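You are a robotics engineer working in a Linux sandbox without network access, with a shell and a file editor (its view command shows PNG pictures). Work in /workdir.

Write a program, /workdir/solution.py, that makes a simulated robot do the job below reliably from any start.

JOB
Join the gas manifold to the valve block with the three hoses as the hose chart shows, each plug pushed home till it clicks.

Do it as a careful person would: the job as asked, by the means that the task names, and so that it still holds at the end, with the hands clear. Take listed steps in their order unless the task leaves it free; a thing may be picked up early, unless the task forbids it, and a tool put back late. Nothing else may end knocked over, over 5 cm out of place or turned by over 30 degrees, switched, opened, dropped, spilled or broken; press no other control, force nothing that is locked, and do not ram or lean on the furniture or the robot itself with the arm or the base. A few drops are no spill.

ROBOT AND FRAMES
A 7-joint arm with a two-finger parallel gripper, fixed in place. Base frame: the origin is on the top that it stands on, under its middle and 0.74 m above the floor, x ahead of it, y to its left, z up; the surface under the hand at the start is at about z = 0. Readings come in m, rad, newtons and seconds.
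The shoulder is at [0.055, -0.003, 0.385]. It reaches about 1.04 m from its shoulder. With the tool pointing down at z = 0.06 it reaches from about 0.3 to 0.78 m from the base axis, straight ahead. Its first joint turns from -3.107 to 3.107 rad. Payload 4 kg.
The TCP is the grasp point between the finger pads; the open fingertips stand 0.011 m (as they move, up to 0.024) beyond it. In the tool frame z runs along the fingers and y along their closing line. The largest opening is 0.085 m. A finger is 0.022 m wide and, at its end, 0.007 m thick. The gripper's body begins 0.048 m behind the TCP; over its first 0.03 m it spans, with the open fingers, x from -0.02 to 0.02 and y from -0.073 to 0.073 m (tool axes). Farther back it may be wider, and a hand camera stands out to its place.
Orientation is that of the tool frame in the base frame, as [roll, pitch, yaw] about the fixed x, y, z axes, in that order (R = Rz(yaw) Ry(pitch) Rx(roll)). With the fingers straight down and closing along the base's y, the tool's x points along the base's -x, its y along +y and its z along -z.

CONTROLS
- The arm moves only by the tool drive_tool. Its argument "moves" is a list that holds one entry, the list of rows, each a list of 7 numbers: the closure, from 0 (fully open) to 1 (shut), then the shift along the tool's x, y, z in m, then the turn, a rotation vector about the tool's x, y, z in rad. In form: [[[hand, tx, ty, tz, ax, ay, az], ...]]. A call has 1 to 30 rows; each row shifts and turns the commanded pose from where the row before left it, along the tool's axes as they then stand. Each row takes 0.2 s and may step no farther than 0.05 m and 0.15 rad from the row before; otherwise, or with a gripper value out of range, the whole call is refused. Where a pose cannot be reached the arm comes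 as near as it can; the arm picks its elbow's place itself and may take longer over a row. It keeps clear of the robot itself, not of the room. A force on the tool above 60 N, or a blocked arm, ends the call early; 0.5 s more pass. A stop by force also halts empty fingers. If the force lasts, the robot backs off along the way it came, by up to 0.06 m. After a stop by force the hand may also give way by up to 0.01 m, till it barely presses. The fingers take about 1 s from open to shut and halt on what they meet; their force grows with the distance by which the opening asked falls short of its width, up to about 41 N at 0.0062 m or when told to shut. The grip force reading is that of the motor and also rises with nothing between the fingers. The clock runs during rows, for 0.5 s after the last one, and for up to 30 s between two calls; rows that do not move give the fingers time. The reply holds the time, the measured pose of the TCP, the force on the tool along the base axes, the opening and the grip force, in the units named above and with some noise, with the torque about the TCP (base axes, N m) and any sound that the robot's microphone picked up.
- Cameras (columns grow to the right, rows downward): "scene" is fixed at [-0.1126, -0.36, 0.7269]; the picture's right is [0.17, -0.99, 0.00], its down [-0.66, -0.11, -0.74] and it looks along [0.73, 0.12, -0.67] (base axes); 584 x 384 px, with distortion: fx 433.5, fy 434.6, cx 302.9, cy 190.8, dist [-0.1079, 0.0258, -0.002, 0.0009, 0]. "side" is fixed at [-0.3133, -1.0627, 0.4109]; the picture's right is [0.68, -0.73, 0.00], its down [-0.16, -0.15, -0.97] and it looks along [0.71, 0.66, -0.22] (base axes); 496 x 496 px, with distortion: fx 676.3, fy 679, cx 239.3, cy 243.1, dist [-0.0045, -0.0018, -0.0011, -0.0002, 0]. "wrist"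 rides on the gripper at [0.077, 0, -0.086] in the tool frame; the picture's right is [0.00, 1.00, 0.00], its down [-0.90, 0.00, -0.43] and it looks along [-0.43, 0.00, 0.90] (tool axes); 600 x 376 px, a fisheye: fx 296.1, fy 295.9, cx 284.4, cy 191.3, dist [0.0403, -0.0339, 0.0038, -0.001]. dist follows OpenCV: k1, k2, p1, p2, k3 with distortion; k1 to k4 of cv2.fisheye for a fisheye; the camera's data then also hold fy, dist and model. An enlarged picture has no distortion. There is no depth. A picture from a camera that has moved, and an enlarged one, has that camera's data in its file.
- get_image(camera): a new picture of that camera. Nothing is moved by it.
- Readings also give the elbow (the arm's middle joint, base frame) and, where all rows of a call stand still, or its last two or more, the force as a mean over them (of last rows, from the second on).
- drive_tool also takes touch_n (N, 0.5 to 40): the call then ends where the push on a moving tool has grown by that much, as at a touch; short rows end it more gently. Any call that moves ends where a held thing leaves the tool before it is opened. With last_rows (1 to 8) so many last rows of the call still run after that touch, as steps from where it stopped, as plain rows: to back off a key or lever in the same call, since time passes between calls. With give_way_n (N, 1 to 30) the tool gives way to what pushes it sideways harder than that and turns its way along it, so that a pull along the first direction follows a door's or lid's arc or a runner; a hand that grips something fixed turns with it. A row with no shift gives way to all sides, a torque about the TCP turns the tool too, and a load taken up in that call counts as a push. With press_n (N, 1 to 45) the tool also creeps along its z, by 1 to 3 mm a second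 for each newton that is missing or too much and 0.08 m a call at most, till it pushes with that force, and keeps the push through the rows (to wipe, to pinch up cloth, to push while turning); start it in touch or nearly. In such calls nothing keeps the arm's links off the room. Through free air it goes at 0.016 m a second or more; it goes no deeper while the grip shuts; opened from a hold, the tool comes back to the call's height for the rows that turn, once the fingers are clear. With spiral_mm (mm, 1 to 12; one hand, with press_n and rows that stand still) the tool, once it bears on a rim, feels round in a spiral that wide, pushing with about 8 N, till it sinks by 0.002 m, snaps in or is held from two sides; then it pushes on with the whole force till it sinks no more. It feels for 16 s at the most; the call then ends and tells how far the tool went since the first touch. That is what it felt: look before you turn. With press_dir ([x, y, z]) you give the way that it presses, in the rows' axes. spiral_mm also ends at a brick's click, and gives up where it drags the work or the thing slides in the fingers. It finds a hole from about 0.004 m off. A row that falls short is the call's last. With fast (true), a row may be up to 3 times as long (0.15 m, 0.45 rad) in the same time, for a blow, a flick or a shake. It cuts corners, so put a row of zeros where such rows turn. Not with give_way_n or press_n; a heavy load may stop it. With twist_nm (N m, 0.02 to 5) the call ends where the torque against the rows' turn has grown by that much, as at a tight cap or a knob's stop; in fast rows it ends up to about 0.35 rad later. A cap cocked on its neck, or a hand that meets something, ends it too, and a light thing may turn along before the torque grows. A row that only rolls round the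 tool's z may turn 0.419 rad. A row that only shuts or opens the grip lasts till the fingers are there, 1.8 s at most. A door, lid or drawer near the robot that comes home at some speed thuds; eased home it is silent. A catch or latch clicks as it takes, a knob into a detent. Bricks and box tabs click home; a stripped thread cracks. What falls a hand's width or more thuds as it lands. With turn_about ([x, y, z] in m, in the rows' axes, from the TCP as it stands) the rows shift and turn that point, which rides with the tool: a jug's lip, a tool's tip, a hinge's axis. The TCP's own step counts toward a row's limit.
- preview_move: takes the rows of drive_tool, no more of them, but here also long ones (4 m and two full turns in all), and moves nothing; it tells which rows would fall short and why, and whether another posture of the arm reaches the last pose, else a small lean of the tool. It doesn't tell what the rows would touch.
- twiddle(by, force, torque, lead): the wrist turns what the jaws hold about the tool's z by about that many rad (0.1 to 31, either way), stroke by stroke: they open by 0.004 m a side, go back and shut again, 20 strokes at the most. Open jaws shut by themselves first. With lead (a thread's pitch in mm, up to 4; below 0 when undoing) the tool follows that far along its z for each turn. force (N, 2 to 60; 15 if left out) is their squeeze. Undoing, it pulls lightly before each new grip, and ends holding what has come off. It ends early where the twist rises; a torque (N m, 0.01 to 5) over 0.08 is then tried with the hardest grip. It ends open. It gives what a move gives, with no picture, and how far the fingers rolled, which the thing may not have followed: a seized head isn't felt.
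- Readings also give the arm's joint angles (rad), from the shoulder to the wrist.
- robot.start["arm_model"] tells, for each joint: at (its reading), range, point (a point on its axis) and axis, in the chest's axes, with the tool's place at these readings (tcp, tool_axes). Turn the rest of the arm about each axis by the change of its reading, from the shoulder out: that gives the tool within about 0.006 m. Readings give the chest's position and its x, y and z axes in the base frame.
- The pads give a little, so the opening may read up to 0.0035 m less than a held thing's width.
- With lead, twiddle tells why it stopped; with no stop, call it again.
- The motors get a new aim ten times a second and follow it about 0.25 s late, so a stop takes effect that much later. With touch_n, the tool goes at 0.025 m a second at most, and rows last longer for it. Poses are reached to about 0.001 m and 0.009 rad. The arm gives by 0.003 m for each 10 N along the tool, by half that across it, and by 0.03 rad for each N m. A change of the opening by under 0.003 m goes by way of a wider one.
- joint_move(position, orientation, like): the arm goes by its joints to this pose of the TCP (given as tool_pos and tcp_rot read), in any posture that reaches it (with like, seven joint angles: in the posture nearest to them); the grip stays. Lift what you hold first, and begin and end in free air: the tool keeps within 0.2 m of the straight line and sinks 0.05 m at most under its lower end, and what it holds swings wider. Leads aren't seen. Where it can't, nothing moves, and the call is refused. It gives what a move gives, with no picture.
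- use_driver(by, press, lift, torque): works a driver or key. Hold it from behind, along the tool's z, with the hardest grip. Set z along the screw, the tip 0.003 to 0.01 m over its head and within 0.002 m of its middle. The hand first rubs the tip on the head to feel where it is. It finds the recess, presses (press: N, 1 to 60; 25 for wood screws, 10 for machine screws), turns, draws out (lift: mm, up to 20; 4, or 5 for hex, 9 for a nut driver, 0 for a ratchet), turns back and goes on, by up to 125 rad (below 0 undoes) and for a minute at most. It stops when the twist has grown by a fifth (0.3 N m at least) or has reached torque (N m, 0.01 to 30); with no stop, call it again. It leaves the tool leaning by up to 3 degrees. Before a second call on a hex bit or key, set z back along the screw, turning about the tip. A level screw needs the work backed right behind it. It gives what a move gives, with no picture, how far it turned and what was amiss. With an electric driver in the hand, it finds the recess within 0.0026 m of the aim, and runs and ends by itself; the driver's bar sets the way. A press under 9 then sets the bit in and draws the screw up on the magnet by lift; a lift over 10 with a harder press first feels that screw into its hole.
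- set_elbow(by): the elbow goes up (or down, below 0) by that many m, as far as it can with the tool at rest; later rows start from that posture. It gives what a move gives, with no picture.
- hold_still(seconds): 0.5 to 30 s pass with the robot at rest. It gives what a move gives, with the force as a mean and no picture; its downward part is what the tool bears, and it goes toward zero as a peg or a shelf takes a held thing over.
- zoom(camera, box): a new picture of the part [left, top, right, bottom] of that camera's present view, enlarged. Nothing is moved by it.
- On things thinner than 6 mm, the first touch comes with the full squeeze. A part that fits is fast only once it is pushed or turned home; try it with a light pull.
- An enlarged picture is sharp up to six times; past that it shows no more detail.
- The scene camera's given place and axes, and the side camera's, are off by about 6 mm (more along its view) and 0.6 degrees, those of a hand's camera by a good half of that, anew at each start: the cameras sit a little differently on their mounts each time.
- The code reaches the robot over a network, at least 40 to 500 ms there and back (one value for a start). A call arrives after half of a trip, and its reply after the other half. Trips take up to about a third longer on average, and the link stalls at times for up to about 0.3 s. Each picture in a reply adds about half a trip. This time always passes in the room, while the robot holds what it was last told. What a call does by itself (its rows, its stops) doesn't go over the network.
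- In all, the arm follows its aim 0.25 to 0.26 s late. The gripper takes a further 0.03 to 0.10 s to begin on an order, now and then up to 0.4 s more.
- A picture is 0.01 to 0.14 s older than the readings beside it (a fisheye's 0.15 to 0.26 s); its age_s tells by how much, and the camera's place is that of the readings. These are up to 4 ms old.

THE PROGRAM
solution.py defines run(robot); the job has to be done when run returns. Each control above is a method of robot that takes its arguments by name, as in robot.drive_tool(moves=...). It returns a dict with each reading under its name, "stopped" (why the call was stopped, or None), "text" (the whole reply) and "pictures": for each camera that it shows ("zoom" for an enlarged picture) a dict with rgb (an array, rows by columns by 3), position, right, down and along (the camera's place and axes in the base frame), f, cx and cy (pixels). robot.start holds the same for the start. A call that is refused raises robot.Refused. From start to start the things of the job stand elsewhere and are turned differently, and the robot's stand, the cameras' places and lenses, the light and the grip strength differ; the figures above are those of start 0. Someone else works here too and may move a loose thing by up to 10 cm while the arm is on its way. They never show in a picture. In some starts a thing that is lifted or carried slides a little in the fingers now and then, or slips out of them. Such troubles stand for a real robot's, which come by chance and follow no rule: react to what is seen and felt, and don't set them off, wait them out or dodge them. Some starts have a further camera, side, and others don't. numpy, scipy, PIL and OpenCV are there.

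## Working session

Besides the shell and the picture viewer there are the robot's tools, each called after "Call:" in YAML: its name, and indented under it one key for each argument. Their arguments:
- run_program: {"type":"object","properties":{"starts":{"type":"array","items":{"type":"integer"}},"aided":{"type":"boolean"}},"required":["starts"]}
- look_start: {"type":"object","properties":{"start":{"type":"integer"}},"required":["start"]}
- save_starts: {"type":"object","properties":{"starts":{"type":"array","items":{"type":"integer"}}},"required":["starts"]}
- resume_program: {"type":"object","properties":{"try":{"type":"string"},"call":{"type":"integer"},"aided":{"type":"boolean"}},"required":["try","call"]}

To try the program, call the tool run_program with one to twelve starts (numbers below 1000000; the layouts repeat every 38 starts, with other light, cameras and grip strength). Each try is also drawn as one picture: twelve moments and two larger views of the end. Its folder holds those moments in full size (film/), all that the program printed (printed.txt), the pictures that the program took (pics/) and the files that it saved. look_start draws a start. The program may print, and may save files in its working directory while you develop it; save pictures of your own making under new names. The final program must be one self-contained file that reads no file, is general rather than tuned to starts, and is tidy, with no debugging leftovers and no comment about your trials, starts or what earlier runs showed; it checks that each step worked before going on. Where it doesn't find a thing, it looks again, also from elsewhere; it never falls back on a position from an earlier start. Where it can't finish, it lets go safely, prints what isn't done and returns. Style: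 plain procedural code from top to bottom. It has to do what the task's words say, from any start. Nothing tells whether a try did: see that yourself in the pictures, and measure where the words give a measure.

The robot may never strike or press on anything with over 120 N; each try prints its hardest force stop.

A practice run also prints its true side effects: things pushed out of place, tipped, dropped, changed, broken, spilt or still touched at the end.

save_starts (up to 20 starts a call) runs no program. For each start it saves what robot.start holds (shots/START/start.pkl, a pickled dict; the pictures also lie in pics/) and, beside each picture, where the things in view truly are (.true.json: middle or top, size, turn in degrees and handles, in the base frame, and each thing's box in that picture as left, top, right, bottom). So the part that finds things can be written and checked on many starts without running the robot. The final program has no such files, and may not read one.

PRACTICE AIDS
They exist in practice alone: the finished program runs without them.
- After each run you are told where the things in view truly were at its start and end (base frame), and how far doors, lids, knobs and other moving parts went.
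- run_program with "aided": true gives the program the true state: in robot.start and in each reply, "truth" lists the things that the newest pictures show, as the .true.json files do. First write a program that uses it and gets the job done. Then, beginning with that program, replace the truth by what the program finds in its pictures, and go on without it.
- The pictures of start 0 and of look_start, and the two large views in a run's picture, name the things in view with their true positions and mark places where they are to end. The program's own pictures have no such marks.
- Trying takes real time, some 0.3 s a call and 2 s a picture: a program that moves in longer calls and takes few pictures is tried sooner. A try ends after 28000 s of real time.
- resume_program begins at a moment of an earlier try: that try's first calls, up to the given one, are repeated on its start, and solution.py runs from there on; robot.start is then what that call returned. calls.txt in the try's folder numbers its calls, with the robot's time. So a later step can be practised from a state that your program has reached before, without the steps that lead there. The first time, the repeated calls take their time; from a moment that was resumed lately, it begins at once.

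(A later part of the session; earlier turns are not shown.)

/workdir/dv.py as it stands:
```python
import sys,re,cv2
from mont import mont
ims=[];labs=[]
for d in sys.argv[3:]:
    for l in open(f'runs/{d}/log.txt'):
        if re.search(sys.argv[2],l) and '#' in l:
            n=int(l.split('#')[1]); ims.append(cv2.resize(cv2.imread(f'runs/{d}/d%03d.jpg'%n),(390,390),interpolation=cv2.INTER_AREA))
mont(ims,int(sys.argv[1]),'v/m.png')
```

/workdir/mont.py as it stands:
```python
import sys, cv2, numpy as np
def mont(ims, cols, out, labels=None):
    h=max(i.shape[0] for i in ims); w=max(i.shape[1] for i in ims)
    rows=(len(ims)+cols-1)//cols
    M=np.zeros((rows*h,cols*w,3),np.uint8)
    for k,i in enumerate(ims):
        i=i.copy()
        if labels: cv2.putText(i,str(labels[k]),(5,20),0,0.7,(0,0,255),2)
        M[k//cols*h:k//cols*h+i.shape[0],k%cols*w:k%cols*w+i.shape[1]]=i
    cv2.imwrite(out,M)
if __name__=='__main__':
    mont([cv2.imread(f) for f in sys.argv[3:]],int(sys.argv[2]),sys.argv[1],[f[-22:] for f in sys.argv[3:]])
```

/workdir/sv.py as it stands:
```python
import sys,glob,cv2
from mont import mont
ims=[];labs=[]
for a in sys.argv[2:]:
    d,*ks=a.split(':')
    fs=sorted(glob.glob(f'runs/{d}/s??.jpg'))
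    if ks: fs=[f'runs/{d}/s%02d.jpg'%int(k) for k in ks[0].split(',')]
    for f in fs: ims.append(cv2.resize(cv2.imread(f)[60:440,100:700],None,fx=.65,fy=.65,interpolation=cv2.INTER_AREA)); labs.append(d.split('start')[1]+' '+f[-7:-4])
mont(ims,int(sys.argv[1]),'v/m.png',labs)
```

Call:
run_program:
  starts: [32,34,35,36,37,63,65,55,47,49,53,62]

```text
start 32: the program ran to its end; ended at 660 s after 335 calls; force stops 0; side effects: none; picture: runs/022_start32/film.png
truly, at the start (base frame, m): blue hose middle [0.681, 0.433, 0.004]; blue plug middle [0.556, 0.504, 0.009], turned 40.0 degrees; blue plug middle [0.632, 0.569, 0.009], turned 40.0 degrees; black hose middle [0.456, 0.19, 0.006]; black plug middle [0.333, 0.268, 0.009], turned 39.0 degrees; black plug middle [0.418, 0.329, 0.01], turned 36.0 degrees; yellow hose middle [0.495, 0.319, 0.004]; yellow plug middle [0.394, 0.42, 0.009], turned 24.0 degrees; yellow plug middle [0.484, 0.463, 0.009], turned 25.0 degrees; hose chart middle [0.173, 0.578, 0.161], turned 45.0 degrees
truly, at the end (base frame, m): blue hose middle [0.458, 0.377, 0.026]; blue plug middle [0.267, 0.349, 0.045], turned 47.0 degrees; blue plug middle [0.471, 0.554, 0.045], turned 43.0 degrees; black hose middle [0.47, 0.371, 0.026]; black plug middle [0.305, 0.388, 0.045], turned 46.0 degrees; black plug middle [0.433, 0.515, 0.045], turned 45.0 degrees; yellow hose middle [0.491, 0.407, 0.027]; yellow plug middle [0.344, 0.427, 0.045], turned 44.0 degrees; yellow plug middle [0.509, 0.593, 0.045], turned 43.0 degrees; hose chart middle [0.173, 0.578, 0.161], turned 45.0 degrees
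All six plugs are home.
takes 7 failed 1 parks 1 shifts 2 pushes 6 surveys 10 contorted 0 port looks 12

start 34: the program ran to its end; ended at 638 s after 359 calls; force stops 0; side effects: none; picture: runs/022_start34/film.png
truly, at the start (base frame, m): blue hose middle [0.771, -0.201, 0.004]; blue plug middle [0.698, -0.077, 0.009], turned 11.0 degrees; blue plug middle [0.796, -0.058, 0.009], turned 11.0 degrees; black hose middle [0.323, -0.042, 0.004]; black plug middle [0.342, 0.101, 0.009], turned -28.0 degrees; black plug middle [0.431, 0.055, 0.009], turned -28.0 degrees; yellow hose middle [0.533, -0.047, 0.004]; yellow plug middle [0.511, 0.095, 0.009], turned -12.0 degrees; yellow plug middle [0.609, 0.076, 0.009], turned -11.0 degrees
truly, at the end (base frame, m): blue hose middle [0.632, -0.008, 0.028]; blue plug middle [0.486, 0.109, 0.045], turned 1.0 degrees; blue plug middle [0.774, 0.108, 0.045], turned -3.0 degrees; black hose middle [0.606, -0.016, 0.025]; black plug middle [0.54, 0.109, 0.045], turned 0.0 degrees; black plug middle [0.72, 0.108, 0.045], turned -1.0 degrees; yellow hose middle [0.691, -0.011, 0.028]; yellow plug middle [0.595, 0.109, 0.045], turned 0.0 degrees; yellow plug middle [0.83, 0.108, 0.045], turned -1.0 degrees; hose chart middle [0.68, 0.339, 0.161], turned 0.0 degrees
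All six plugs are home.
takes 6 failed 0 parks 2 shifts 2 pushes 6 surveys 10 contorted 0 port looks 6

start 35: the program ran to its end; ended at 406 s after 202 calls; force stops 0; side effects: none; picture: runs/022_start35/film.png
truly, at the start (base frame, m): blue hose middle [0.798, -0.306, 0.004]; blue plug middle [0.712, -0.19, 0.009], turned 16.0 degrees; blue plug middle [0.808, -0.162, 0.009], turned 16.0 degrees; black hose middle [0.43, -0.2, 0.004]; black plug middle [0.364, -0.075, 0.009], turned 8.0 degrees; black plug middle [0.463, -0.057, 0.009], turned 8.0 degrees; yellow hose middle [0.555, -0.254, 0.004]; yellow plug middle [0.547, -0.107, 0.009], turned -15.0 degrees; yellow plug middle [0.641, -0.14, 0.009], turned -18.0 degrees
truly, at the end (base frame, m): blue hose middle [0.589, -0.157, 0.026]; blue plug middle [0.435, -0.041, 0.045], turned 0.0 degrees; blue plug middle [0.724, -0.042, 0.045], turned -2.0 degrees; black hose middle [0.595, -0.17, 0.026]; black plug middle [0.49, -0.041, 0.045], turned 0.0 degrees; black plug middle [0.67, -0.042, 0.045], turned 0.0 degrees; yellow hose middle [0.635, -0.159, 0.027]; yellow plug middle [0.545, -0.041, 0.045], turned -1.0 degrees; yellow plug middle [0.779, -0.042, 0.045], turned -1.0 degrees; hose chart middle [0.601, 0.206, 0.161], turned -3.0 degrees
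All six plugs are home.
takes 6 failed 0 parks 1 shifts 0 pushes 6 surveys 7 contorted 0 port looks 6

start 36: the program ran to its end; ended at 381 s after 200 calls; force stops 0; side effects: none; picture: runs/022_start36/film.png
truly, at the start (base frame, m): blue hose middle [0.592, -0.318, 0.006]; blue plug middle [0.582, -0.174, 0.009], turned -13.0 degrees; blue plug middle [0.67, -0.2, 0.009], turned -14.0 degrees; black hose middle [0.362, -0.253, 0.004]; black plug middle [0.313, -0.117, 0.009], turned 0.0 degrees; black plug middle [0.413, -0.118, 0.009], turned 0.0 degrees; yellow hose middle [0.572, -0.293, 0.004]; yellow plug middle [0.525, -0.157, 0.009], turned 0.0 degrees; yellow plug middle [0.625, -0.157, 0.009], turned -1.0 degrees
truly, at the end (base frame, m): blue hose middle [0.53, -0.207, 0.025]; blue plug middle [0.385, -0.091, 0.045], turned 0.0 degrees; blue plug middle [0.675, -0.091, 0.045], turned -1.0 degrees; black hose middle [0.529, -0.221, 0.023]; black plug middle [0.44, -0.091, 0.045], turned 0.0 degrees; black plug middle [0.62, -0.092, 0.045], turned 0.0 degrees; yellow hose middle [0.613, -0.216, 0.023]; yellow plug middle [0.495, -0.091, 0.045], turned 0.0 degrees; yellow plug middle [0.73, -0.091, 0.045], turned -1.0 degrees; hose chart middle [0.502, 0.158, 0.161], turned 2.0 degrees
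All six plugs are home.
takes 6 failed 0 parks 0 shifts 0 pushes 6 surveys 6 contorted 0 port looks 6

start 37: the program ran to its end; ended at 782 s after 404 calls; force stops 0; side effects: none; picture: runs/022_start37/film.png
truly, at the start (base frame, m): blue hose middle [0.862, -0.279, 0.004]; blue plug middle [0.749, -0.19, 0.009], turned 32.0 degrees; blue plug middle [0.834, -0.138, 0.009], turned 32.0 degrees; black hose middle [0.424, -0.293, 0.004]; black plug middle [0.368, -0.161, 0.009], turned 3.0 degrees; black plug middle [0.468, -0.156, 0.009], turned 3.0 degrees; yellow hose middle [0.619, -0.343, 0.004]; yellow plug middle [0.521, -0.238, 0.009], turned 23.0 degrees; yellow plug middle [0.613, -0.199, 0.009], turned 23.0 degrees
truly, at the end (base frame, m): blue hose middle [0.53, -0.207, 0.023]; blue plug middle [0.385, -0.091, 0.045], turned 1.0 degrees; blue plug middle [0.675, -0.091, 0.045], turned -1.0 degrees; black hose middle [0.53, -0.222, 0.024]; black plug middle [0.44, -0.091, 0.045], turned 0.0 degrees; black plug middle [0.62, -0.091, 0.045], turned -1.0 degrees; yellow hose middle [0.614, -0.216, 0.022]; yellow plug middle [0.495, -0.091, 0.045], turned 0.0 degrees; yellow plug middle [0.73, -0.092, 0.044], turned -2.0 degrees; hose chart middle [0.607, 0.15, 0.161], turned -1.0 degrees
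All six plugs are home.
takes 6 failed 0 parks 1 shifts 3 pushes 6 surveys 10 contorted 0 port looks 6

start 63: the program ran to its end; ended at 488 s after 252 calls; force stops 0; side effects: none; picture: runs/022_start63/film.png
truly, at the start (base frame, m): blue hose middle [0.718, -0.369, 0.004]; blue plug middle [0.642, -0.246, 0.009], turned 11.0 degrees; blue plug middle [0.74, -0.227, 0.009], turned 11.0 degrees; black hose middle [0.344, -0.281, 0.004]; black plug middle [0.385, -0.143, 0.009], turned -37.0 degrees; black plug middle [0.471, -0.206, 0.009], turned -40.0 degrees; yellow hose middle [0.465, -0.27, 0.006]; yellow plug middle [0.455, -0.131, 0.009], turned -18.0 degrees; yellow plug middle [0.561, -0.154, 0.009], turned -23.0 degrees
truly, at the end (base frame, m): blue hose middle [0.582, -0.208, 0.029]; blue plug middle [0.435, -0.091, 0.045], turned 1.0 degrees; blue plug middle [0.725, -0.092, 0.045], turned 0.0 degrees; black hose middle [0.583, -0.222, 0.024]; black plug middle [0.49, -0.092, 0.045], turned 1.0 degrees; black plug middle [0.67, -0.092, 0.045], turned -1.0 degrees; yellow hose middle [0.654, -0.216, 0.027]; yellow plug middle [0.545, -0.092, 0.045], turned 1.0 degrees; yellow plug middle [0.779, -0.092, 0.045], turned -2.0 degrees; hose chart middle [0.553, 0.16, 0.161], turned 2.0 degrees
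All six plugs are home.
takes 6 failed 0 parks 2 shifts 0 pushes 6 surveys 8 contorted 0 port looks 6

start 65: the program ran to its end; ended at 525 s after 300 calls; force stops 0; side effects: none; picture: runs/022_start65/film.png
truly, at the start (base frame, m): blue hose middle [0.893, -0.256, 0.004]; blue plug middle [0.779, -0.167, 0.009], turned 32.0 degrees; blue plug middle [0.864, -0.114, 0.009], turned 32.0 degrees; black hose middle [0.44, -0.302, 0.004]; black plug middle [0.342, -0.196, 0.009], turned 22.0 degrees; black plug middle [0.435, -0.158, 0.009], turned 22.0 degrees; yellow hose middle [0.596, -0.287, 0.004]; yellow plug middle [0.526, -0.161, 0.009], turned 9.0 degrees; yellow plug middle [0.624, -0.145, 0.009], turned 9.0 degrees; hose chart middle [0.635, 0.146, 0.161], turned -4.0 degrees
truly, at the end (base frame, m): blue hose middle [0.579, -0.208, 0.027]; blue plug middle [0.435, -0.091, 0.045], turned 1.0 degrees; blue plug middle [0.725, -0.091, 0.045], turned -1.0 degrees; black hose middle [0.579, -0.221, 0.02]; black plug middle [0.49, -0.092, 0.045], turned 0.0 degrees; black plug middle [0.67, -0.092, 0.045], turned -1.0 degrees; yellow hose middle [0.663, -0.217, 0.026]; yellow plug middle [0.545, -0.091, 0.045], turned 0.0 degrees; yellow plug middle [0.78, -0.092, 0.045], turned -1.0 degrees; hose chart middle [0.635, 0.146, 0.161], turned -4.0 degrees
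All six plugs are home.
takes 6 failed 0 parks 0 shifts 2 pushes 6 surveys 8 contorted 0 port looks 6

start 55: the program ran to its end; ended at 571 s after 253 calls; force stops 0; side effects: none; picture: runs/022_start55/film.png
truly, at the start (base frame, m): blue hose middle [0.624, -0.37, 0.004]; blue plug middle [0.62, -0.226, 0.009], turned -19.0 degrees; blue plug middle [0.715, -0.258, 0.009], turned -19.0 degrees; black hose middle [0.449, -0.322, 0.006]; black plug middle [0.427, -0.179, 0.009], turned -11.0 degrees; black plug middle [0.526, -0.2, 0.009], turned -13.0 degrees; yellow hose middle [0.519, -0.256, 0.004]; yellow plug middle [0.513, -0.112, 0.009], turned -18.0 degrees; yellow plug middle [0.608, -0.142, 0.009], turned -18.0 degrees; hose chart middle [0.576, 0.144, 0.161], turned -1.0 degrees
truly, at the end (base frame, m): blue hose middle [0.48, -0.208, 0.029]; blue plug middle [0.335, -0.091, 0.045], turned 0.0 degrees; blue plug middle [0.625, -0.091, 0.045], turned 0.0 degrees; black hose middle [0.48, -0.221, 0.022]; black plug middle [0.39, -0.091, 0.045], turned 0.0 degrees; black plug middle [0.57, -0.092, 0.045], turned -2.0 degrees; yellow hose middle [0.56, -0.216, 0.024]; yellow plug middle [0.445, -0.091, 0.045], turned 0.0 degrees; yellow plug middle [0.68, -0.091, 0.045], turned 0.0 degrees; hose chart middle [0.576, 0.144, 0.161], turned -1.0 degrees
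All six plugs are home.
takes 6 failed 0 parks 0 shifts 2 pushes 6 surveys 8 contorted 0 port looks 6

start 47: the program ran to its end; ended at 857 s after 397 calls; force stops 0; side effects: none; picture: runs/022_start47/film.png
truly, at the start (base frame, m): blue hose middle [0.795, 0.338, 0.004]; blue plug middle [0.66, 0.388, 0.009], turned 50.0 degrees; blue plug middle [0.725, 0.464, 0.009], turned 50.0 degrees; black hose middle [0.523, 0.163, 0.004]; black plug middle [0.379, 0.179, 0.009], turned 63.0 degrees; black plug middle [0.424, 0.268, 0.009], turned 63.0 degrees; yellow hose middle [0.649, 0.225, 0.004]; yellow plug middle [0.507, 0.249, 0.009], turned 60.0 degrees; yellow plug middle [0.557, 0.336, 0.009], turned 60.0 degrees
truly, at the end (base frame, m): blue hose middle [0.531, 0.31, 0.033]; blue plug middle [0.337, 0.279, 0.045], turned 47.0 degrees; blue plug middle [0.541, 0.483, 0.045], turned 44.0 degrees; black hose middle [0.545, 0.308, 0.024]; black plug middle [0.376, 0.318, 0.045], turned 46.0 degrees; black plug middle [0.503, 0.444, 0.045], turned 44.0 degrees; yellow hose middle [0.57, 0.342, 0.028]; yellow plug middle [0.414, 0.356, 0.045], turned 44.0 degrees; yellow plug middle [0.58, 0.522, 0.045], turned 43.0 degrees; hose chart middle [0.209, 0.501, 0.161], turned 45.0 degrees
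All six plugs are home.
takes 6 failed 0 parks 0 shifts 6 pushes 6 surveys 12 contorted 0 port looks 12

start 49: the program ran to its end; ended at 547 s after 249 calls; force stops 0; side effects: none; picture: runs/022_start49/film.png
truly, at the start (base frame, m): blue hose middle [0.757, -0.052, 0.004]; blue plug middle [0.703, 0.082, 0.009], turned 2.0 degrees; blue plug middle [0.803, 0.085, 0.009], turned 2.0 degrees; black hose middle [0.342, -0.069, 0.004]; black plug middle [0.374, 0.071, 0.009], turned -33.0 degrees; black plug middle [0.459, 0.018, 0.009], turned -32.0 degrees; yellow hose middle [0.415, -0.185, 0.005]; yellow plug middle [0.389, -0.039, 0.009], turned -5.0 degrees; yellow plug middle [0.497, -0.066, 0.009], turned -14.0 degrees
truly, at the end (base frame, m): blue hose middle [0.531, -0.007, 0.024]; blue plug middle [0.385, 0.109, 0.045], turned 0.0 degrees; blue plug middle [0.675, 0.109, 0.045], turned -1.0 degrees; black hose middle [0.532, -0.02, 0.022]; black plug middle [0.44, 0.109, 0.045], turned 0.0 degrees; black plug middle [0.62, 0.109, 0.045], turned 0.0 degrees; yellow hose middle [0.612, -0.016, 0.028]; yellow plug middle [0.495, 0.109, 0.045], turned 0.0 degrees; yellow plug middle [0.73, 0.109, 0.045], turned 0.0 degrees; hose chart middle [0.442, 0.357, 0.161], turned 0.0 degrees
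All six plugs are home.
takes 6 failed 0 parks 1 shifts 1 pushes 6 surveys 8 contorted 0 port looks 6

start 53: the program ran to its end; ended at 1194 s after 725 calls; force stops 0; side effects: none; picture: runs/022_start53/film.png
truly, at the start (base frame, m): blue hose middle [0.698, -0.463, 0.003]; blue plug middle [0.595, -0.362, 0.009], turned 26.0 degrees; blue plug middle [0.686, -0.32, 0.009], turned 25.0 degrees; black hose middle [0.482, -0.315, 0.004]; black plug middle [0.383, -0.21, 0.009], turned 23.0 degrees; black plug middle [0.475, -0.171, 0.009], turned 23.0 degrees; yellow hose middle [0.585, -0.329, 0.006]; yellow plug middle [0.578, -0.183, 0.009], turned -24.0 degrees; yellow plug middle [0.669, -0.224, 0.009], turned -24.0 degrees
truly, at the end (base frame, m): blue hose middle [0.513, -0.267, 0.025]; blue plug middle [0.386, -0.141, 0.045], turned 1.0 degrees; blue plug middle [0.617, -0.156, 0.014], turned 7.0 degrees; black hose middle [0.529, -0.272, 0.028]; black plug middle [0.44, -0.141, 0.045], turned 0.0 degrees; black plug middle [0.62, -0.141, 0.045], turned 0.0 degrees; yellow hose middle [0.612, -0.264, 0.025]; yellow plug middle [0.495, -0.141, 0.045], turned 0.0 degrees; yellow plug middle [0.729, -0.141, 0.045], turned -2.0 degrees; hose chart middle [0.544, 0.092, 0.161], turned -1.0 degrees
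Not done: blue hose to PLASMA.
takes 5 failed 0 parks 0 shifts 11 pushes 5 surveys 20 contorted 0 port looks 36

start 62: the program ran to its end; ended at 563 s after 296 calls; force stops 0; side effects: none; picture: runs/022_start62/film.png
truly, at the start (base frame, m): blue hose middle [0.7, -0.147, 0.005]; blue plug middle [0.616, -0.023, 0.01], turned 19.0 degrees; blue plug middle [0.718, -0.009, 0.01], turned 17.0 degrees; black hose middle [0.614, 0.033, 0.006]; black plug middle [0.509, 0.131, 0.009], turned 27.0 degrees; black plug middle [0.597, 0.177, 0.009], turned 26.0 degrees; yellow hose middle [0.693, -0.033, 0.004]; yellow plug middle [0.61, 0.086, 0.009], turned 16.0 degrees; yellow plug middle [0.707, 0.11, 0.009], turned 15.0 degrees; hose chart middle [0.614, 0.408, 0.161], turned 1.0 degrees
truly, at the end (base frame, m): blue hose middle [0.581, 0.041, 0.03]; blue plug middle [0.435, 0.159, 0.045], turned 1.0 degrees; blue plug middle [0.725, 0.158, 0.045], turned -2.0 degrees; black hose middle [0.578, 0.029, 0.023]; black plug middle [0.49, 0.158, 0.045], turned 0.0 degrees; black plug middle [0.67, 0.158, 0.045], turned 0.0 degrees; yellow hose middle [0.663, 0.034, 0.023]; yellow plug middle [0.545, 0.159, 0.045], turned 0.0 degrees; yellow plug middle [0.78, 0.158, 0.045], turned -1.0 degrees; hose chart middle [0.614, 0.408, 0.161], turned 1.0 degrees
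All six plugs are home.
takes 6 failed 0 parks 0 shifts 3 pushes 6 surveys 9 contorted 0 port looks 6
```

```bash
cd /workdir; python3 summ.py 022; ls runs/022_start53 | head -50; python3 sv.py 3 022_start53:1,2,3,4,5,6,7,8,9,10,11,12
```

```text
022_start32 SHIFT@49:bla(-0.08,0.14,-10)o-0.028 to(-0.11,0.09,-15)c0.35 yel>AIR(-0.03,0.05,-21) PARK@144:yel(0.07,0.08,-22) to(-0.00,0.09,-14)c0.19 bla>PRE(-0.11,0.09,-3) SHIFT@258:yel(0.04,0.04,-7)o0.041 to(-0.00,0.09,-14)c0.17 bla>NIT(-0.19,0.10,44) blu>OXY(0.14,0.11,-4) NOCLICK2.2: touch@420 HOOKED@420 touch@424 HOOKED@424 touch@426 blu>PLA(0.11,0.14,-57) yel>SHI(0.04,0.05,-25) touch@501 FAILED@501[False 0.0323] yel>SHI(0.04,0.05,-25) out1.1/0.63 touch@591 HOOKED@591
022_start34 PARK@43:yel(-0.15,0.03,-12) to(-0.29,0.09,34)c0.45 SHIFT@114:blu(0.14,0.18,10)o-0.016 to(0.09,0.15,4)c0.40 blu>PLA(0.09,0.15,17) yel>SHI(-0.05,0.04,-21) PARK@285:bla(-0.16,0.10,-40) to(-0.26,0.09,-38)c0.41 bla>PRE(-0.26,0.09,-35) SHIFT@404:blu(-0.03,0.14,45)o0.203 to(-0.00,0.09,25)c0.30 touch@427 bla>NIT(-0.20,0.08,47) yel>AIR(-0.08,0.10,52) blu>OXY(0.03,0.23,54)
022_start35 yel>AIR(-0.06,0.08,-15) PARK@82:yel(0.06,0.09,-25) to(-0.00,0.09,-14)c0.18 bla>PRE(-0.14,0.03,7) bla>NIT(-0.20,0.07,40) blu>OXY(0.11,0.16,16) blu>PLA(0.11,0.14,-58) yel>SHI(0.03,0.06,-19)
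022_start36 blu>PLA(0.11,0.12,-14) yel>AIR(-0.03,0.08,-1) yel>SHI(0.08,0.07,-11) bla>PRE(-0.14,0.04,-0) bla>NIT(-0.20,0.07,43) blu>OXY(-0.01,0.04,14)
022_start37 PARK@62:bla(-0.09,0.08,3) to(0.01,0.09,-27)c0.50 SHIFT@142:yel(-0.04,0.16,26)o-0.016 to(-0.06,0.09,34)c0.20 yel>AIR(-0.06,0.09,22) bla>NIT(-0.19,0.08,32) yel>SHI(0.08,0.05,-11) SHIFT@444:bla(-0.01,0.02,8)o0.041 to(0.02,0.09,-29)c0.10 bla>PRE(0.02,0.09,-27) SHIFT@590:blu(0.19,0.11,32)o0.027 to(-0.19,0.09,66)c0.49 blu>OXY(-0.19,0.09,60) blu>PLA(0.15,0.08,-53)
022_start47 bla>PRE(-0.12,0.08,18) yel>AIR(-0.07,0.15,15) SHIFT@184:yel(0.06,0.05,-6)o-0.000 to(-0.00,0.09,-14)c0.19 touch@199 SHIFT@237:yel(0.06,0.05,-6)o0.016 to(-0.00,0.09,-14)c0.19 touch@254 bla>NIT(-0.20,0.11,56) blu>OXY(0.13,0.17,4) blu>PLA(0.14,0.16,-60) SHIFT@482:yel(0.06,0.04,-10)o0.239 to(0.16,0.12,-47)c0.25 touch@505 SHIFT@538:yel(0.08,0.04,-20)o0.221 to(0.16,0.12,-47)c0.22 touch@561 SHIFT@595:yel(0.11,0.07,-38)o0.215 touch@614 to(0.16,0.12,-47)c0.22 touch@620 SHIFT@652:yel(0.05,0.09,-13)o0.059 touch@672 to(-0.00,0.09,-14)c0.18 yel>SHI(0.01,0.07,-21) out1.4/0.59 touch@790 HOOKED@790
022_start49 PARK@49:blu(0.15,0.04,1) to(-0.00,0.09,42)c0.38 blu>PLA(0.24,0.04,-17) yel>SHI(-0.06,0.19,-14) bla>PRE(-0.10,0.10,-32) bla>NIT(-0.18,0.05,34) blu>OXY(-0.01,0.08,21) COURSE60 SHIFT@421:yel(-0.05,0.20,63)o0.077 to(-0.02,0.09,38)c0.18 yel>AIR(-0.05,0.05,38)
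022_start53 yel>SHI(0.11,0.10,-24) bla>PRE(-0.08,0.04,23) bla>NIT(-0.17,0.08,39) SHIFT@198:blu(0.11,0.20,2)o0.053 to(-0.19,0.09,46)c0.32 yel>AIR(0.01,0.06,24) blu>OXY(-0.18,0.08,29) SHIFT@361:blu(0.13,0.17,-66)o0.041 to(0.01,0.09,-36)c0.61 touch@387 THUD@395 SHIFT@412:blu(0.02,0.02,11)o0.059 to(0.01,0.09,-36)c0.55 THUD@450 SHIFT@462:blu(-0.01,0.01,25)o0.041 to(0.01,0.09,-36)c0.58 THUD@502 SHIFT@525:blu(0.04,0.02,7)o0.077 to(0.01,0.09,-36)c0.62 touch@539 SHIFT@577:blu(0.04,0.02,4)o0.095 to(0.01,0.09,-36)c0.55 touch@591 COURSE64 out1.1/0.59 touch@672 HOOKED@672 out-2.4/0.17 out-2.5/0.17 COURSE64 SHIFT@758:blu(0.06,0.06,3)o0.071 to(0.01,0.09,-36)c0.51 touch@776 SHIFT@814:blu(0.05,0.03,2)o0.221 touch@828 NOHOSE SHIFT@866:blu(0.05,0.02,-6)o0.095 to(0.01,0.09,-36)c0.56 touch@884 SHIFT@911:blu(0.05,0.03,-0)o0.041 touch@917 NOHOSE SHIFT@940:blu(0.05,0.03,-2)o0.107 to(0.01,0.09,-36)c0.53 touch@956 COURSE63 out-2.3/0.18 COURSE63 out1.0/0.60 out-2.3/0.18 COURSE64 out1.2/0.60 touch@1145 HOOKED@1145 out-4.8/0.16 out-1.8/0.18
022_start55 bla>NIT(-0.08,0.10,-11) bla>PRE(0.03,0.11,-27) yel>AIR(0.00,0.03,-18) blu>OXY(0.11,0.15,-19) SHIFT@302:yel(0.10,0.06,-32)o0.027 to(0.18,0.09,-44)c0.18 SHIFT@367:blu(0.12,0.19,-71)o-0.028 to(-0.00,0.09,-35)c0.39 yel>SHI(0.11,0.08,-35) blu>PLA(0.03,0.07,-22)
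022_start62 bla>NIT(-0.10,0.04,27) yel>SHI(0.10,0.06,15) blu>PLA(0.13,0.15,4) SHIFT@220:blu(-0.05,0.19,57)o0.077 to(-0.18,0.13,58)c0.35 blu>OXY(-0.18,0.13,57) SHIFT@353:yel(-0.01,0.09,22)o-0.028 to(-0.04,0.09,40)c0.17 yel>AIR(-0.04,0.09,40) SHIFT@450:bla(-0.01,-0.01,5)o0.041 to(0.03,0.09,-30)c0.11 bla>PRE(0.03,0.09,-29)
022_start63 PARK@41:blu(0.04,0.17,11) to(0.01,0.09,24)c0.45 blu>PLA(0.16,0.11,-9) bla>PRE(-0.14,0.13,-40) PARK@198:yel(-0.14,0.05,-0) to(-0.23,0.12,24)c0.23 bla>NIT(-0.22,0.05,48) yel>SHI(-0.05,0.07,-9) yel>AIR(-0.06,0.10,34) blu>OXY(-0.00,0.08,17)
022_start65 yel>AIR(-0.08,0.08,9) bla>PRE(-0.17,0.08,22) SHIFT@157:yel(0.04,0.03,-6)o0.041 to(-0.00,0.09,-14)c0.18 bla>NIT(-0.21,0.13,55) SHIFT@276:blu(0.17,0.09,32)o0.027 to(-0.19,0.09,67)c0.48 yel>SHI(0.02,0.08,-14) blu>OXY(-0.18,0.09,52) blu>PLA(0.12,0.06,-39)
calls.txt
d001.jpg
d002.jpg
d003.jpg
d004.jpg
d005.jpg
d006.jpg
d007.jpg
d008.jpg
d009.jpg
d010.jpg
d011.jpg
d012.jpg
d013.jpg
d014.jpg
d015.jpg
d016.jpg
d017.jpg
d018.jpg
d019.jpg
d020.jpg
d021.jpg
d022.jpg
d023.jpg
d024.jpg
d025.jpg
d026.jpg
d027.jpg
d028.jpg
d029.jpg
d030.jpg
d031.jpg
d032.jpg
d033.jpg
d034.jpg
d035.jpg
d036.jpg
d037.jpg
d038.jpg
d039.jpg
d040.jpg
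d041.jpg
d042.jpg
d043.jpg
d044.jpg
d045.jpg
d046.jpg
d047.jpg
d048.jpg
d049.jpg
```

View /workdir/v/m.png

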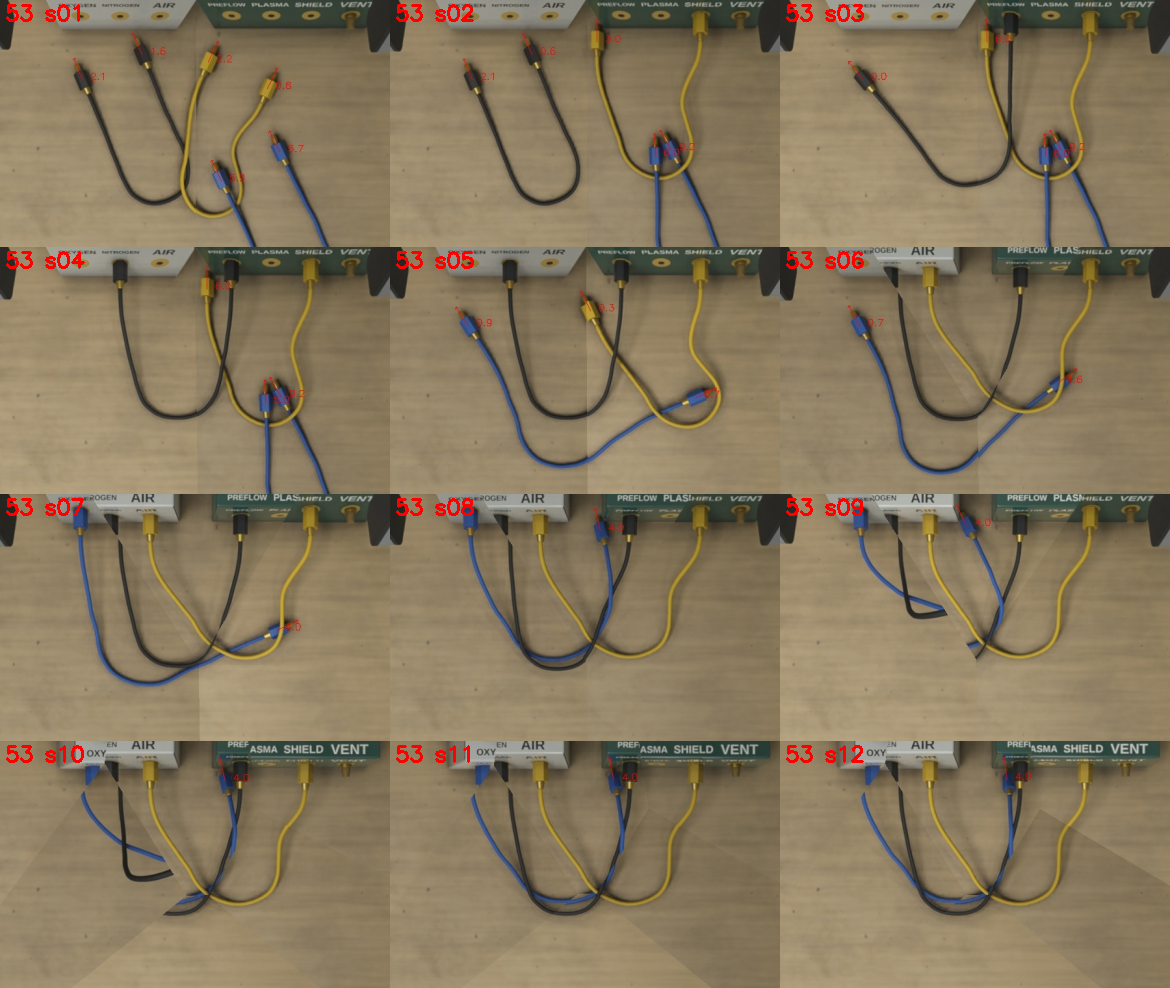

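```bash
cd /workdir && awk '$1>=190' runs/022_start53/log.txt | grep -v " port tint 0.[5-9].* out 0\.\| port tint 0.[5-9].* out -0\." | cut -c1-170 | head -110; python3 dv.py 4 ' shift ' 022_start53
```

```text
cal [-3.   1.3  8.1] [-0.11 -0.57  0.14] 0.48
194 close l0.96 0.64/0.54 blue uv(0.108 0.198) h2 fit 0.64 #15
198 shift cost 0.43 over 0.053 blue uv(0.108 0.198) h2 fit 0.62 #16
210 clear cost 0.32 blue uv(-0.190 0.090) h46 fit 0.62
246 survey 5 (2 views) yel(0.01 0.06) l1.00 c0.3 blu(0.17 0.19) l0.94 c0.7 blu(-0.18 0.08) l0.96 c0.9
250 close l1.00 0.63/0.53 yellow uv(0.008 0.058) h24 fit 0.63 #17
250 take yellow to AIR cost 0.14 open 0.032 yellow uv(0.008 0.058) h24 fit 0.63 #18
256 hover yellow uv(0.007 0.058) h24 fit 0.67 #19
276 hand yellow uv(-0.063 0.057) h0 fit 0.64 d(0.6 0.1 0.7) r(5 1 1) gap 0.0208 #20
   286 * snap | stopped in row 5: it sank and bears again, or is held from two sides;  | f2 
286 push AIR clicked True left -1.6: stopped in row 5: it sank and bears agai
302 survey 6 (3 views) blu(-0.18 0.08) l0.96 c0.7 blu(0.13 0.17) l0.60 c4.6
305 close l0.99 0.64/0.53 blue uv(-0.177 0.081) h29 fit 0.64 #21
305 take blue to OXYGEN cost 0.00 open 0.036 blue uv(-0.177 0.081) h29 fit 0.64 #22
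312 hover blue uv(-0.177 0.080) h29 fit 0.71 #23
328 hand blue uv(-0.172 0.059) h-0 fit 0.67 d(0.0 0.2 0.4) r(0 0 -0) gap 0.0208 #24
   337 * snap | stopped in row 5: it sank and bears again, or is held from two sides;  | f1 
337 push OXYGEN clicked True left -0.5: stopped in row 5: it sank and bears agai
352 survey 7 (3 views) blu(0.13 0.17) l0.64 c4.0
357 close l0.64 0.50/0.39 blue uv(0.127 0.169) h-66 fit 0.50 #25
361 shift cost 0.44 over 0.041 blue uv(0.127 0.169) h-66 fit 0.50 #26
374 clear cost 0.61 blue uv(0.010 0.090) h-36 fit 0.50
   387 *  | stopped in row 2: the force on the tool changed by as much as was aske | f3 
   395 * thud | None | f1 
404 survey 8 (3 views) blu(0.02 0.02) l0.68 c4.0
408 close l0.92 0.50/0.44 blue uv(0.024 0.016) h11 fit 0.50 #27
412 shift cost 0.82 over 0.059 blue uv(0.024 0.016) h11 fit 0.50 #28
424 clear cost 0.55 blue uv(0.010 0.090) h-36 fit 0.50
   450 * thud | None | f1 
455 survey 9 (3 views) blu(-0.01 0.01) l0.55 c4.0
458 close l0.83 0.49/0.43 blue uv(-0.011 0.008) h25 fit 0.49 #29
462 shift cost 0.53 over 0.041 blue uv(-0.011 0.008) h25 fit 0.49 #30
479 clear cost 0.58 blue uv(0.010 0.090) h-36 fit 0.49
   502 * thud | None | f0 
518 survey 10 (6 views) blu(0.05 0.02) l0.48 c4.0
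521 close l0.58 0.39/0.37 blue uv(0.046 0.022) h7 fit 0.39 #31
525 shift cost 0.72 over 0.077 blue uv(0.045 0.024) h7 fit 0.39 #32
536 clear cost 0.62 blue uv(0.010 0.090) h-36 fit 0.39
   539 *  | stopped in row 2: the force on the tool changed by as much as was aske | f4 
569 survey 11 (6 views) blu(0.04 0.02) l0.44 c4.0
573 close l0.64 0.40/0.37 blue uv(0.045 0.022) h4 fit 0.40 #33
577 shift cost 1.01 over 0.095 blue uv(0.045 0.022) h4 fit 0.40 #34
588 clear cost 0.55 blue uv(0.010 0.090) h-36 fit 0.40
   591 *  | stopped in row 2: the force on the tool changed by as much as was aske | f3 
621 survey 12 (6 views) blu(0.05 0.02) l0.25 c4.0
625 close l0.33 0.38/0.37 blue uv(0.051 0.022) h-3 fit 0.38 #35
630 course 64 #36
637 port tint 1.00 out 0.4 blue uv(-0.172 0.014) h2 fit 0.62 #37
643 port tint 1.00 out 0.1 black uv(-0.117 0.014) h0 fit 0.64 #38
648 port tint 1.00 out -0.3 yellow uv(-0.063 0.013) h1 fit 0.56 #39
654 port tint 1.00 out 1.1 black uv(0.062 0.014) h-1 fit 0.59 #40
   672 *  | stopped in row 1: the force on the tool changed by as much as was aske | f3 
672 hooked [0.5, -3.2, 1.3]
683 port tint 0.00 out -2.4 blue uv(0.119 0.010) h0 fit 0.17 #41
688 port tint 1.00 out 0.6 yellow uv(0.172 0.013) h-1 fit 0.60 #42
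695 port tint 1.00 out 0.2 blue uv(-0.172 0.014) h2 fit 0.61 #43
701 port tint 1.00 out 0.3 black uv(-0.117 0.014) h0 fit 0.64 #44
706 port tint 1.00 out -0.3 yellow uv(-0.062 0.013) h1 fit 0.56 #45
711 port tint 1.00 out 0.0 black uv(0.062 0.013) h-1 fit 0.61 #46
716 port tint 0.00 out -2.5 blue uv(0.119 0.010) h-1 fit 0.17 #47
722 port tint 1.00 out 0.4 yellow uv(0.172 0.013) h-2 fit 0.61 #48
746 survey 13 (6 views) blu(0.05 0.03) l0.43 c4.0
750 close l0.26 0.39/0.38 blue uv(0.051 0.028) h-3 fit 0.39 #49
755 course 64 #50
758 shift cost 1.13 over 0.071 blue uv(0.057 0.064) h3 fit 0.00 #51
772 clear cost 0.51 blue uv(0.010 0.090) h-36 fit 0.00
   776 *  | stopped in row 2: the force on the tool changed by as much as was aske | f2 
806 survey 14 (6 views) blu(0.05 0.03) l0.37 c4.0
810 close l0.43 0.42/0.38 blue uv(0.050 0.027) h2 fit 0.42 #52
814 shift cost 2.10 over 0.221 blue uv(0.050 0.027) h2 fit 0.42 #53
   828 *  | stopped in row 2: the force on the tool changed by as much as was aske | f3 
828 hose not taken [ 0.00096452 -0.00066625  0.005     ] 0.0132
859 survey 15 (6 views) blu(0.05 0.02) l0.37 c4.0
862 close l0.45 0.42/0.36 blue uv(0.050 0.024) h-6 fit 0.42 #54
866 shift cost 1.79 over 0.095 blue uv(0.050 0.024) h-6 fit 0.42 #55
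882 clear cost 0.56 blue uv(0.010 0.090) h-36 fit 0.42
   884 *  | stopped in row 2: the force on the tool changed by as much as was aske | f3 
904 survey 16 (3 views) blu(0.05 0.02) l0.51 c4.0
907 close l0.63 0.47/0.41 blue uv(0.047 0.026) h-0 fit 0.47 #56
911 shift cost 1.73 over 0.041 blue uv(0.047 0.026) h-0 fit 0.47 #57
   917 *  | stopped in row 2: the force on the tool changed by as much as was aske | f5 
917 hose not taken [ 0.00130378 -0.00020456  0.03445216] 0.0127
934 survey 17 (3 views) blu(0.05 0.02) l0.54 c4.0
937 close l0.46 0.51/0.40 blue uv(0.048 0.026) h-2 fit 0.51 #58
940 shift cost 2.44 over 0.107 blue uv(0.048 0.026) h-2 fit 0.51 #59
952 clear cost 0.53 blue uv(0.010 0.090) h-36 fit 0.51
   956 *  | stopped in row 2: the force on the tool changed by as much as was aske | f2 
988 survey 18 (6 views) 
992 course 63 #60
999 port tint 1.00 out 0.2 blue uv(-0.172 0.014) h2 fit 0.61 #61
1004 port tint 1.00 out 0.2 black uv(-0.117 0.014) h0 fit 0.64 #62
1008 port tint 1.00 out -0.1 yellow uv(-0.062 0.013) h1 fit 0.56 #63
1013 port tint 1.00 out 0.8 black uv(0.063 0.013) h1 fit 0.60 #64
1017 port tint 0.00 out -2.3 blue uv(0.119 0.010) h-1 fit 0.18 #65
1022 port tint 1.00 out 0.0 yellow uv(0.172 0.013) h-2 fit 0.61 #66
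1044 survey 19 (6 views) 
1048 course 63 #67
1055 port tint 1.00 out 0.5 blue uv(-0.172 0.014) h2 fit 0.61 #68
1059 port tint 1.00 out 0.1 black uv(-0.117 0.014) h0 fit 0.64 #69
1064 port tint 1.00 out 0.0 yellow uv(-0.062 0.014) h0 fit 0.56 #70
1069 port tint 1.00 out 1.0 black uv(0.063 0.013) h1 fit 0.60 #71
1074 port tint 0.00 out -2.3 blue uv(0.119 0.010) h-1 fit 0.18 #72
1078 port tint 1.00 out 0.1 yellow uv(0.172 0.013) h-2 fit 0.61 #73
1102 survey 20 (6 views) 
1106 course 64 #74
1113 port tint 1.00 out 0.5 blue uv(-0.172 0.014) h2 fit 0.61 #75
1118 port tint 1.00 out 0.3 black uv(-0.117 0.014) h0 fit 0.64 #76
1122 port tint 1.00 out -0.2 yellow uv(-0.062 0.013) h0 fit 0.56 #77
1128 port tint 1.00 out 1.2 black uv(0.063 0.014) h1 fit 0.60 #78
   1145 *  | stopped in row 1: the force on the tool changed by as much as was aske | f1 
```

View /workdir/v/m.png

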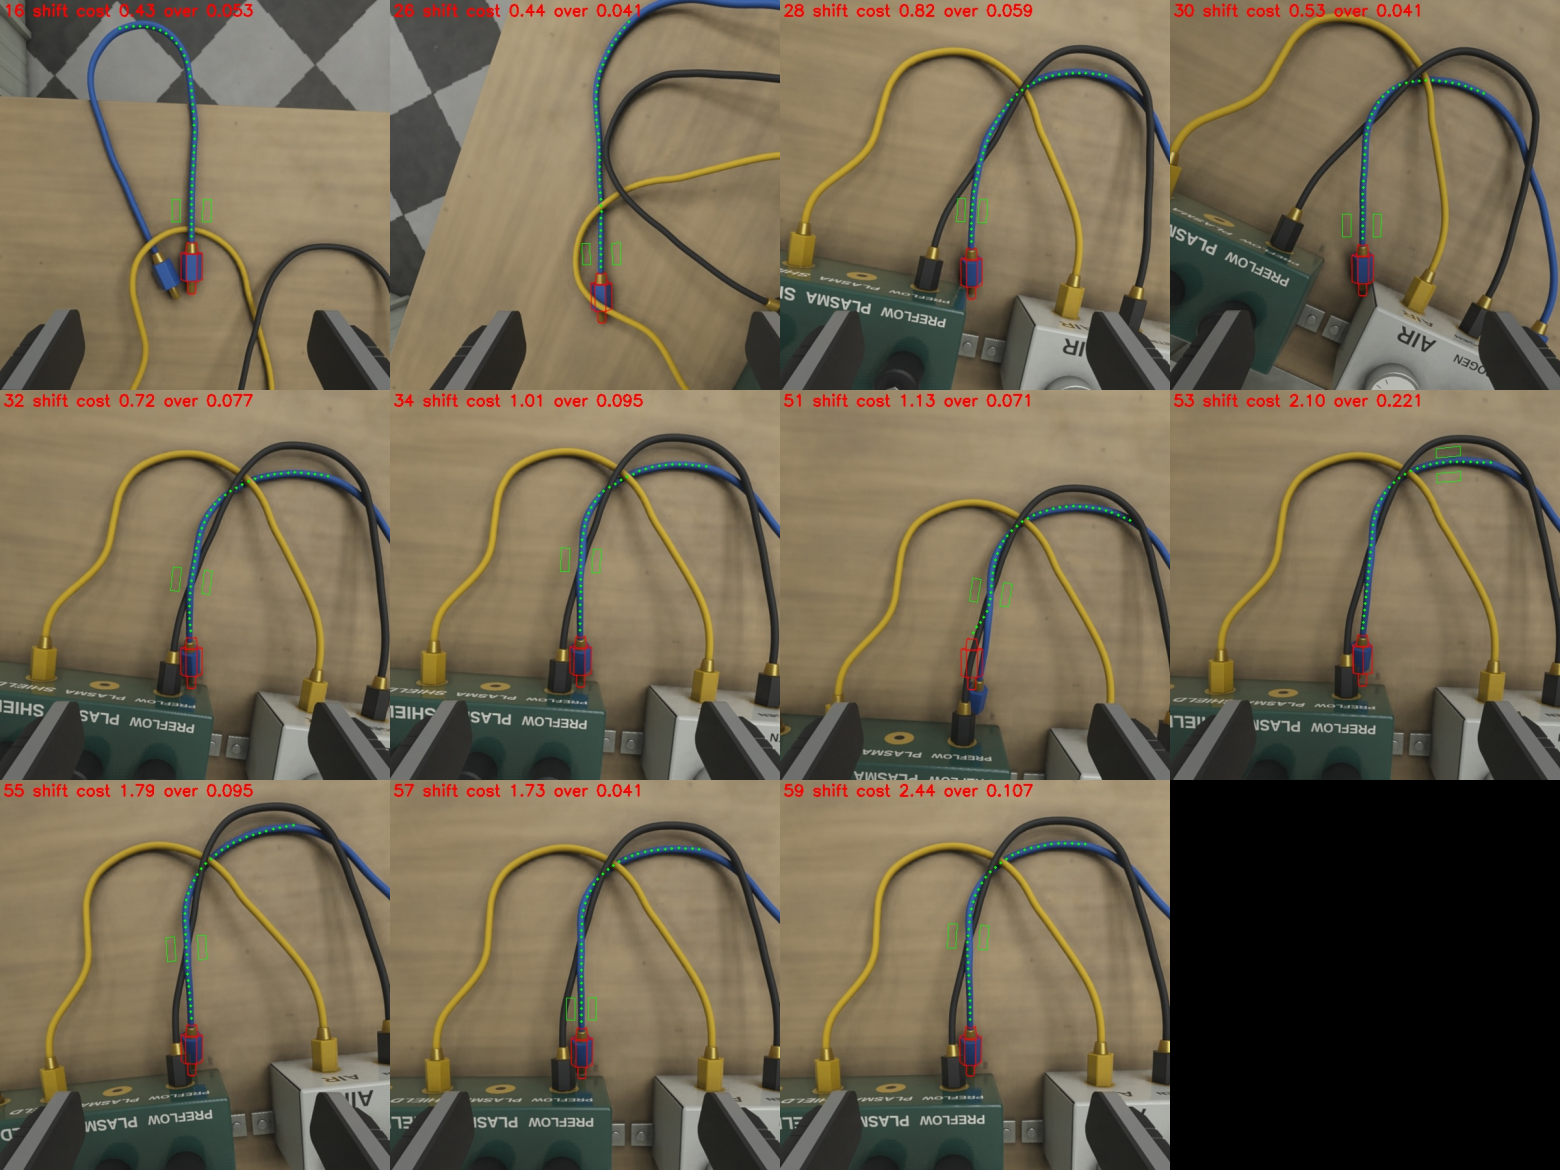

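```bash
cd /workdir && python3 dv.py 4 ' shift ' 022_start47 022_start34; grep -n "shift\|\* .*changed" runs/022_start47/log.txt | cut -c1-150; awk '$1>=184 && $1<=215' runs/022_start47/replies.txt | cut -c1-70,115-200;  awk '$1>=482 && $1<=520' runs/022_start47/replies.txt | cut -c1-70,115-200
```

```text
19:184 shift cost 2.98 over -0.000 yellow uv(0.056 0.048) h-6 fit 0.53 #11
21:   199 *  | stopped in row 1: the force on the tool changed by as much as was aske | f4 
25:237 shift cost 3.32 over 0.016 yellow uv(0.056 0.048) h-6 fit 0.54 #14
27:   254 *  | stopped in row 1: the force on the tool changed by as much as was aske | f0 
51:482 shift cost 2.37 over 0.239 yellow uv(0.058 0.037) h-10 fit 0.42 #28
53:   505 *  | stopped in row 5: the force on the tool changed by as much as was aske | f5 
56:538 shift cost 2.14 over 0.221 yellow uv(0.078 0.045) h-20 fit 0.62 #30
58:   561 *  | stopped in row 6: the force on the tool changed by as much as was aske | f4 
61:595 shift cost 1.60 over 0.215 yellow uv(0.108 0.067) h-38 fit 0.48 #32
62:   614 *  | stopped in row 2: the force on the tool changed by as much as was aske | f2 
64:   620 *  | stopped in row 4: the force on the tool changed by as much as was aske | f5 
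67:652 shift cost 0.64 over 0.059 yellow uv(0.049 0.091) h-13 fit 0.42 #34
68:   672 *  | stopped in row 1: the force on the tool changed by as much as was aske | f4 
80:   790 *  | stopped in row 1: the force on the tool changed by as much as was aske | f3 
187.7 p[0.524, 0.413, 0.09] f[-0.0, 1.0, -0.0] g0.0362 j[0.72, 1.07, -
190.5 p[0.524, 0.412, 0.046] f[-0.0, -0.0, -1.0] g0.0362 j[0.71, 1.14,
191.8 p[0.524, 0.412, 0.046] f[-0.0, 0.0, 0.0] g0.0362 j[0.71, 1.14, -
193.8 p[0.525, 0.412, 0.025] f[0.0, 0.0, -0.0] g0.0362 j[0.71, 1.18, -
195.1 p[0.525, 0.413, 0.025] f[0.0, 0.0, -0.0] g0.0362 j[0.72, 1.18, -
196.6 p[0.525, 0.413, 0.025] f[0.0, 0.0, -0.0] g0.0206 j[0.72, 1.18, -
199.2 p[0.525, 0.412, 0.05] f[-1.0, -1.0, -4.0] g0.0206 j[0.72, 1.13,  in row 1: the force on the tool changed by as much as was asked; the commanded pose n
201.2 p[0.525, 0.412, 0.03] f[1.0, -0.0, 0.0] g0.0204 j[0.72, 1.17, -0
202.5 p[0.525, 0.412, 0.03] f[1.0, 0.0, -1.0] g0.0324 j[0.72, 1.17, -0
209.8 p[0.523, 0.413, 0.187] f[-0.0, 0.0, 0.0] g0.0324 j[0.73, 0.93, 0
211.7 p[0.621, 0.42, 0.273] f[1.0, 0.0, -1.0] g0.0847 j[0.8, 1.12, 0.1
212.8 p[0.621, 0.42, 0.274] f[1.0, 1.0, -1.0] g0.0847 j[0.8, 1.11, 0.1
487.6 p[0.6, 0.215, 0.088] f[0.0, 1.0, -1.0] g0.0131 j[0.48, 1.0, 0.19
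488.9 p[0.598, 0.213, 0.09] f[-1.0, 0.0, 1.0] g0.0131 j[0.48, 0.99, 0.
491.8 p[0.598, 0.213, 0.046] f[-0.0, 0.0, 0.0] g0.0131 j[0.47, 1.07, 0
493.7 p[0.596, 0.213, 0.026] f[0.0, -0.0, -0.0] g0.0131 j[0.48, 1.1, 0
495.0 p[0.597, 0.213, 0.024] f[-2.0, -0.0, 4.0] g0.0129 j[0.47, 1.1, 0
497.0 p[0.598, 0.212, 0.024] f[-1.0, -0.0, 3.0] g0.0058 j[0.47, 1.11, 
504.6 p[0.595, 0.215, 0.171] f[-3.0, 3.0, -3.0] g0.0059 j[0.49, 0.86,  in row 5: the force on the tool changed by as much as was asked; the commanded pose n
511.3 p[0.597, 0.212, 0.032] f[-0.0, -0.0, -0.0] g0.0054 j[0.48, 1.09,
512.6 p[0.597, 0.212, 0.032] f[-1.0, 0.0, 0.0] g0.0176 j[0.48, 1.09, 0
519.9 p[0.598, 0.212, 0.187] f[1.0, -0.0, 0.0] g0.0176 j[0.5, 0.84, 0.
```

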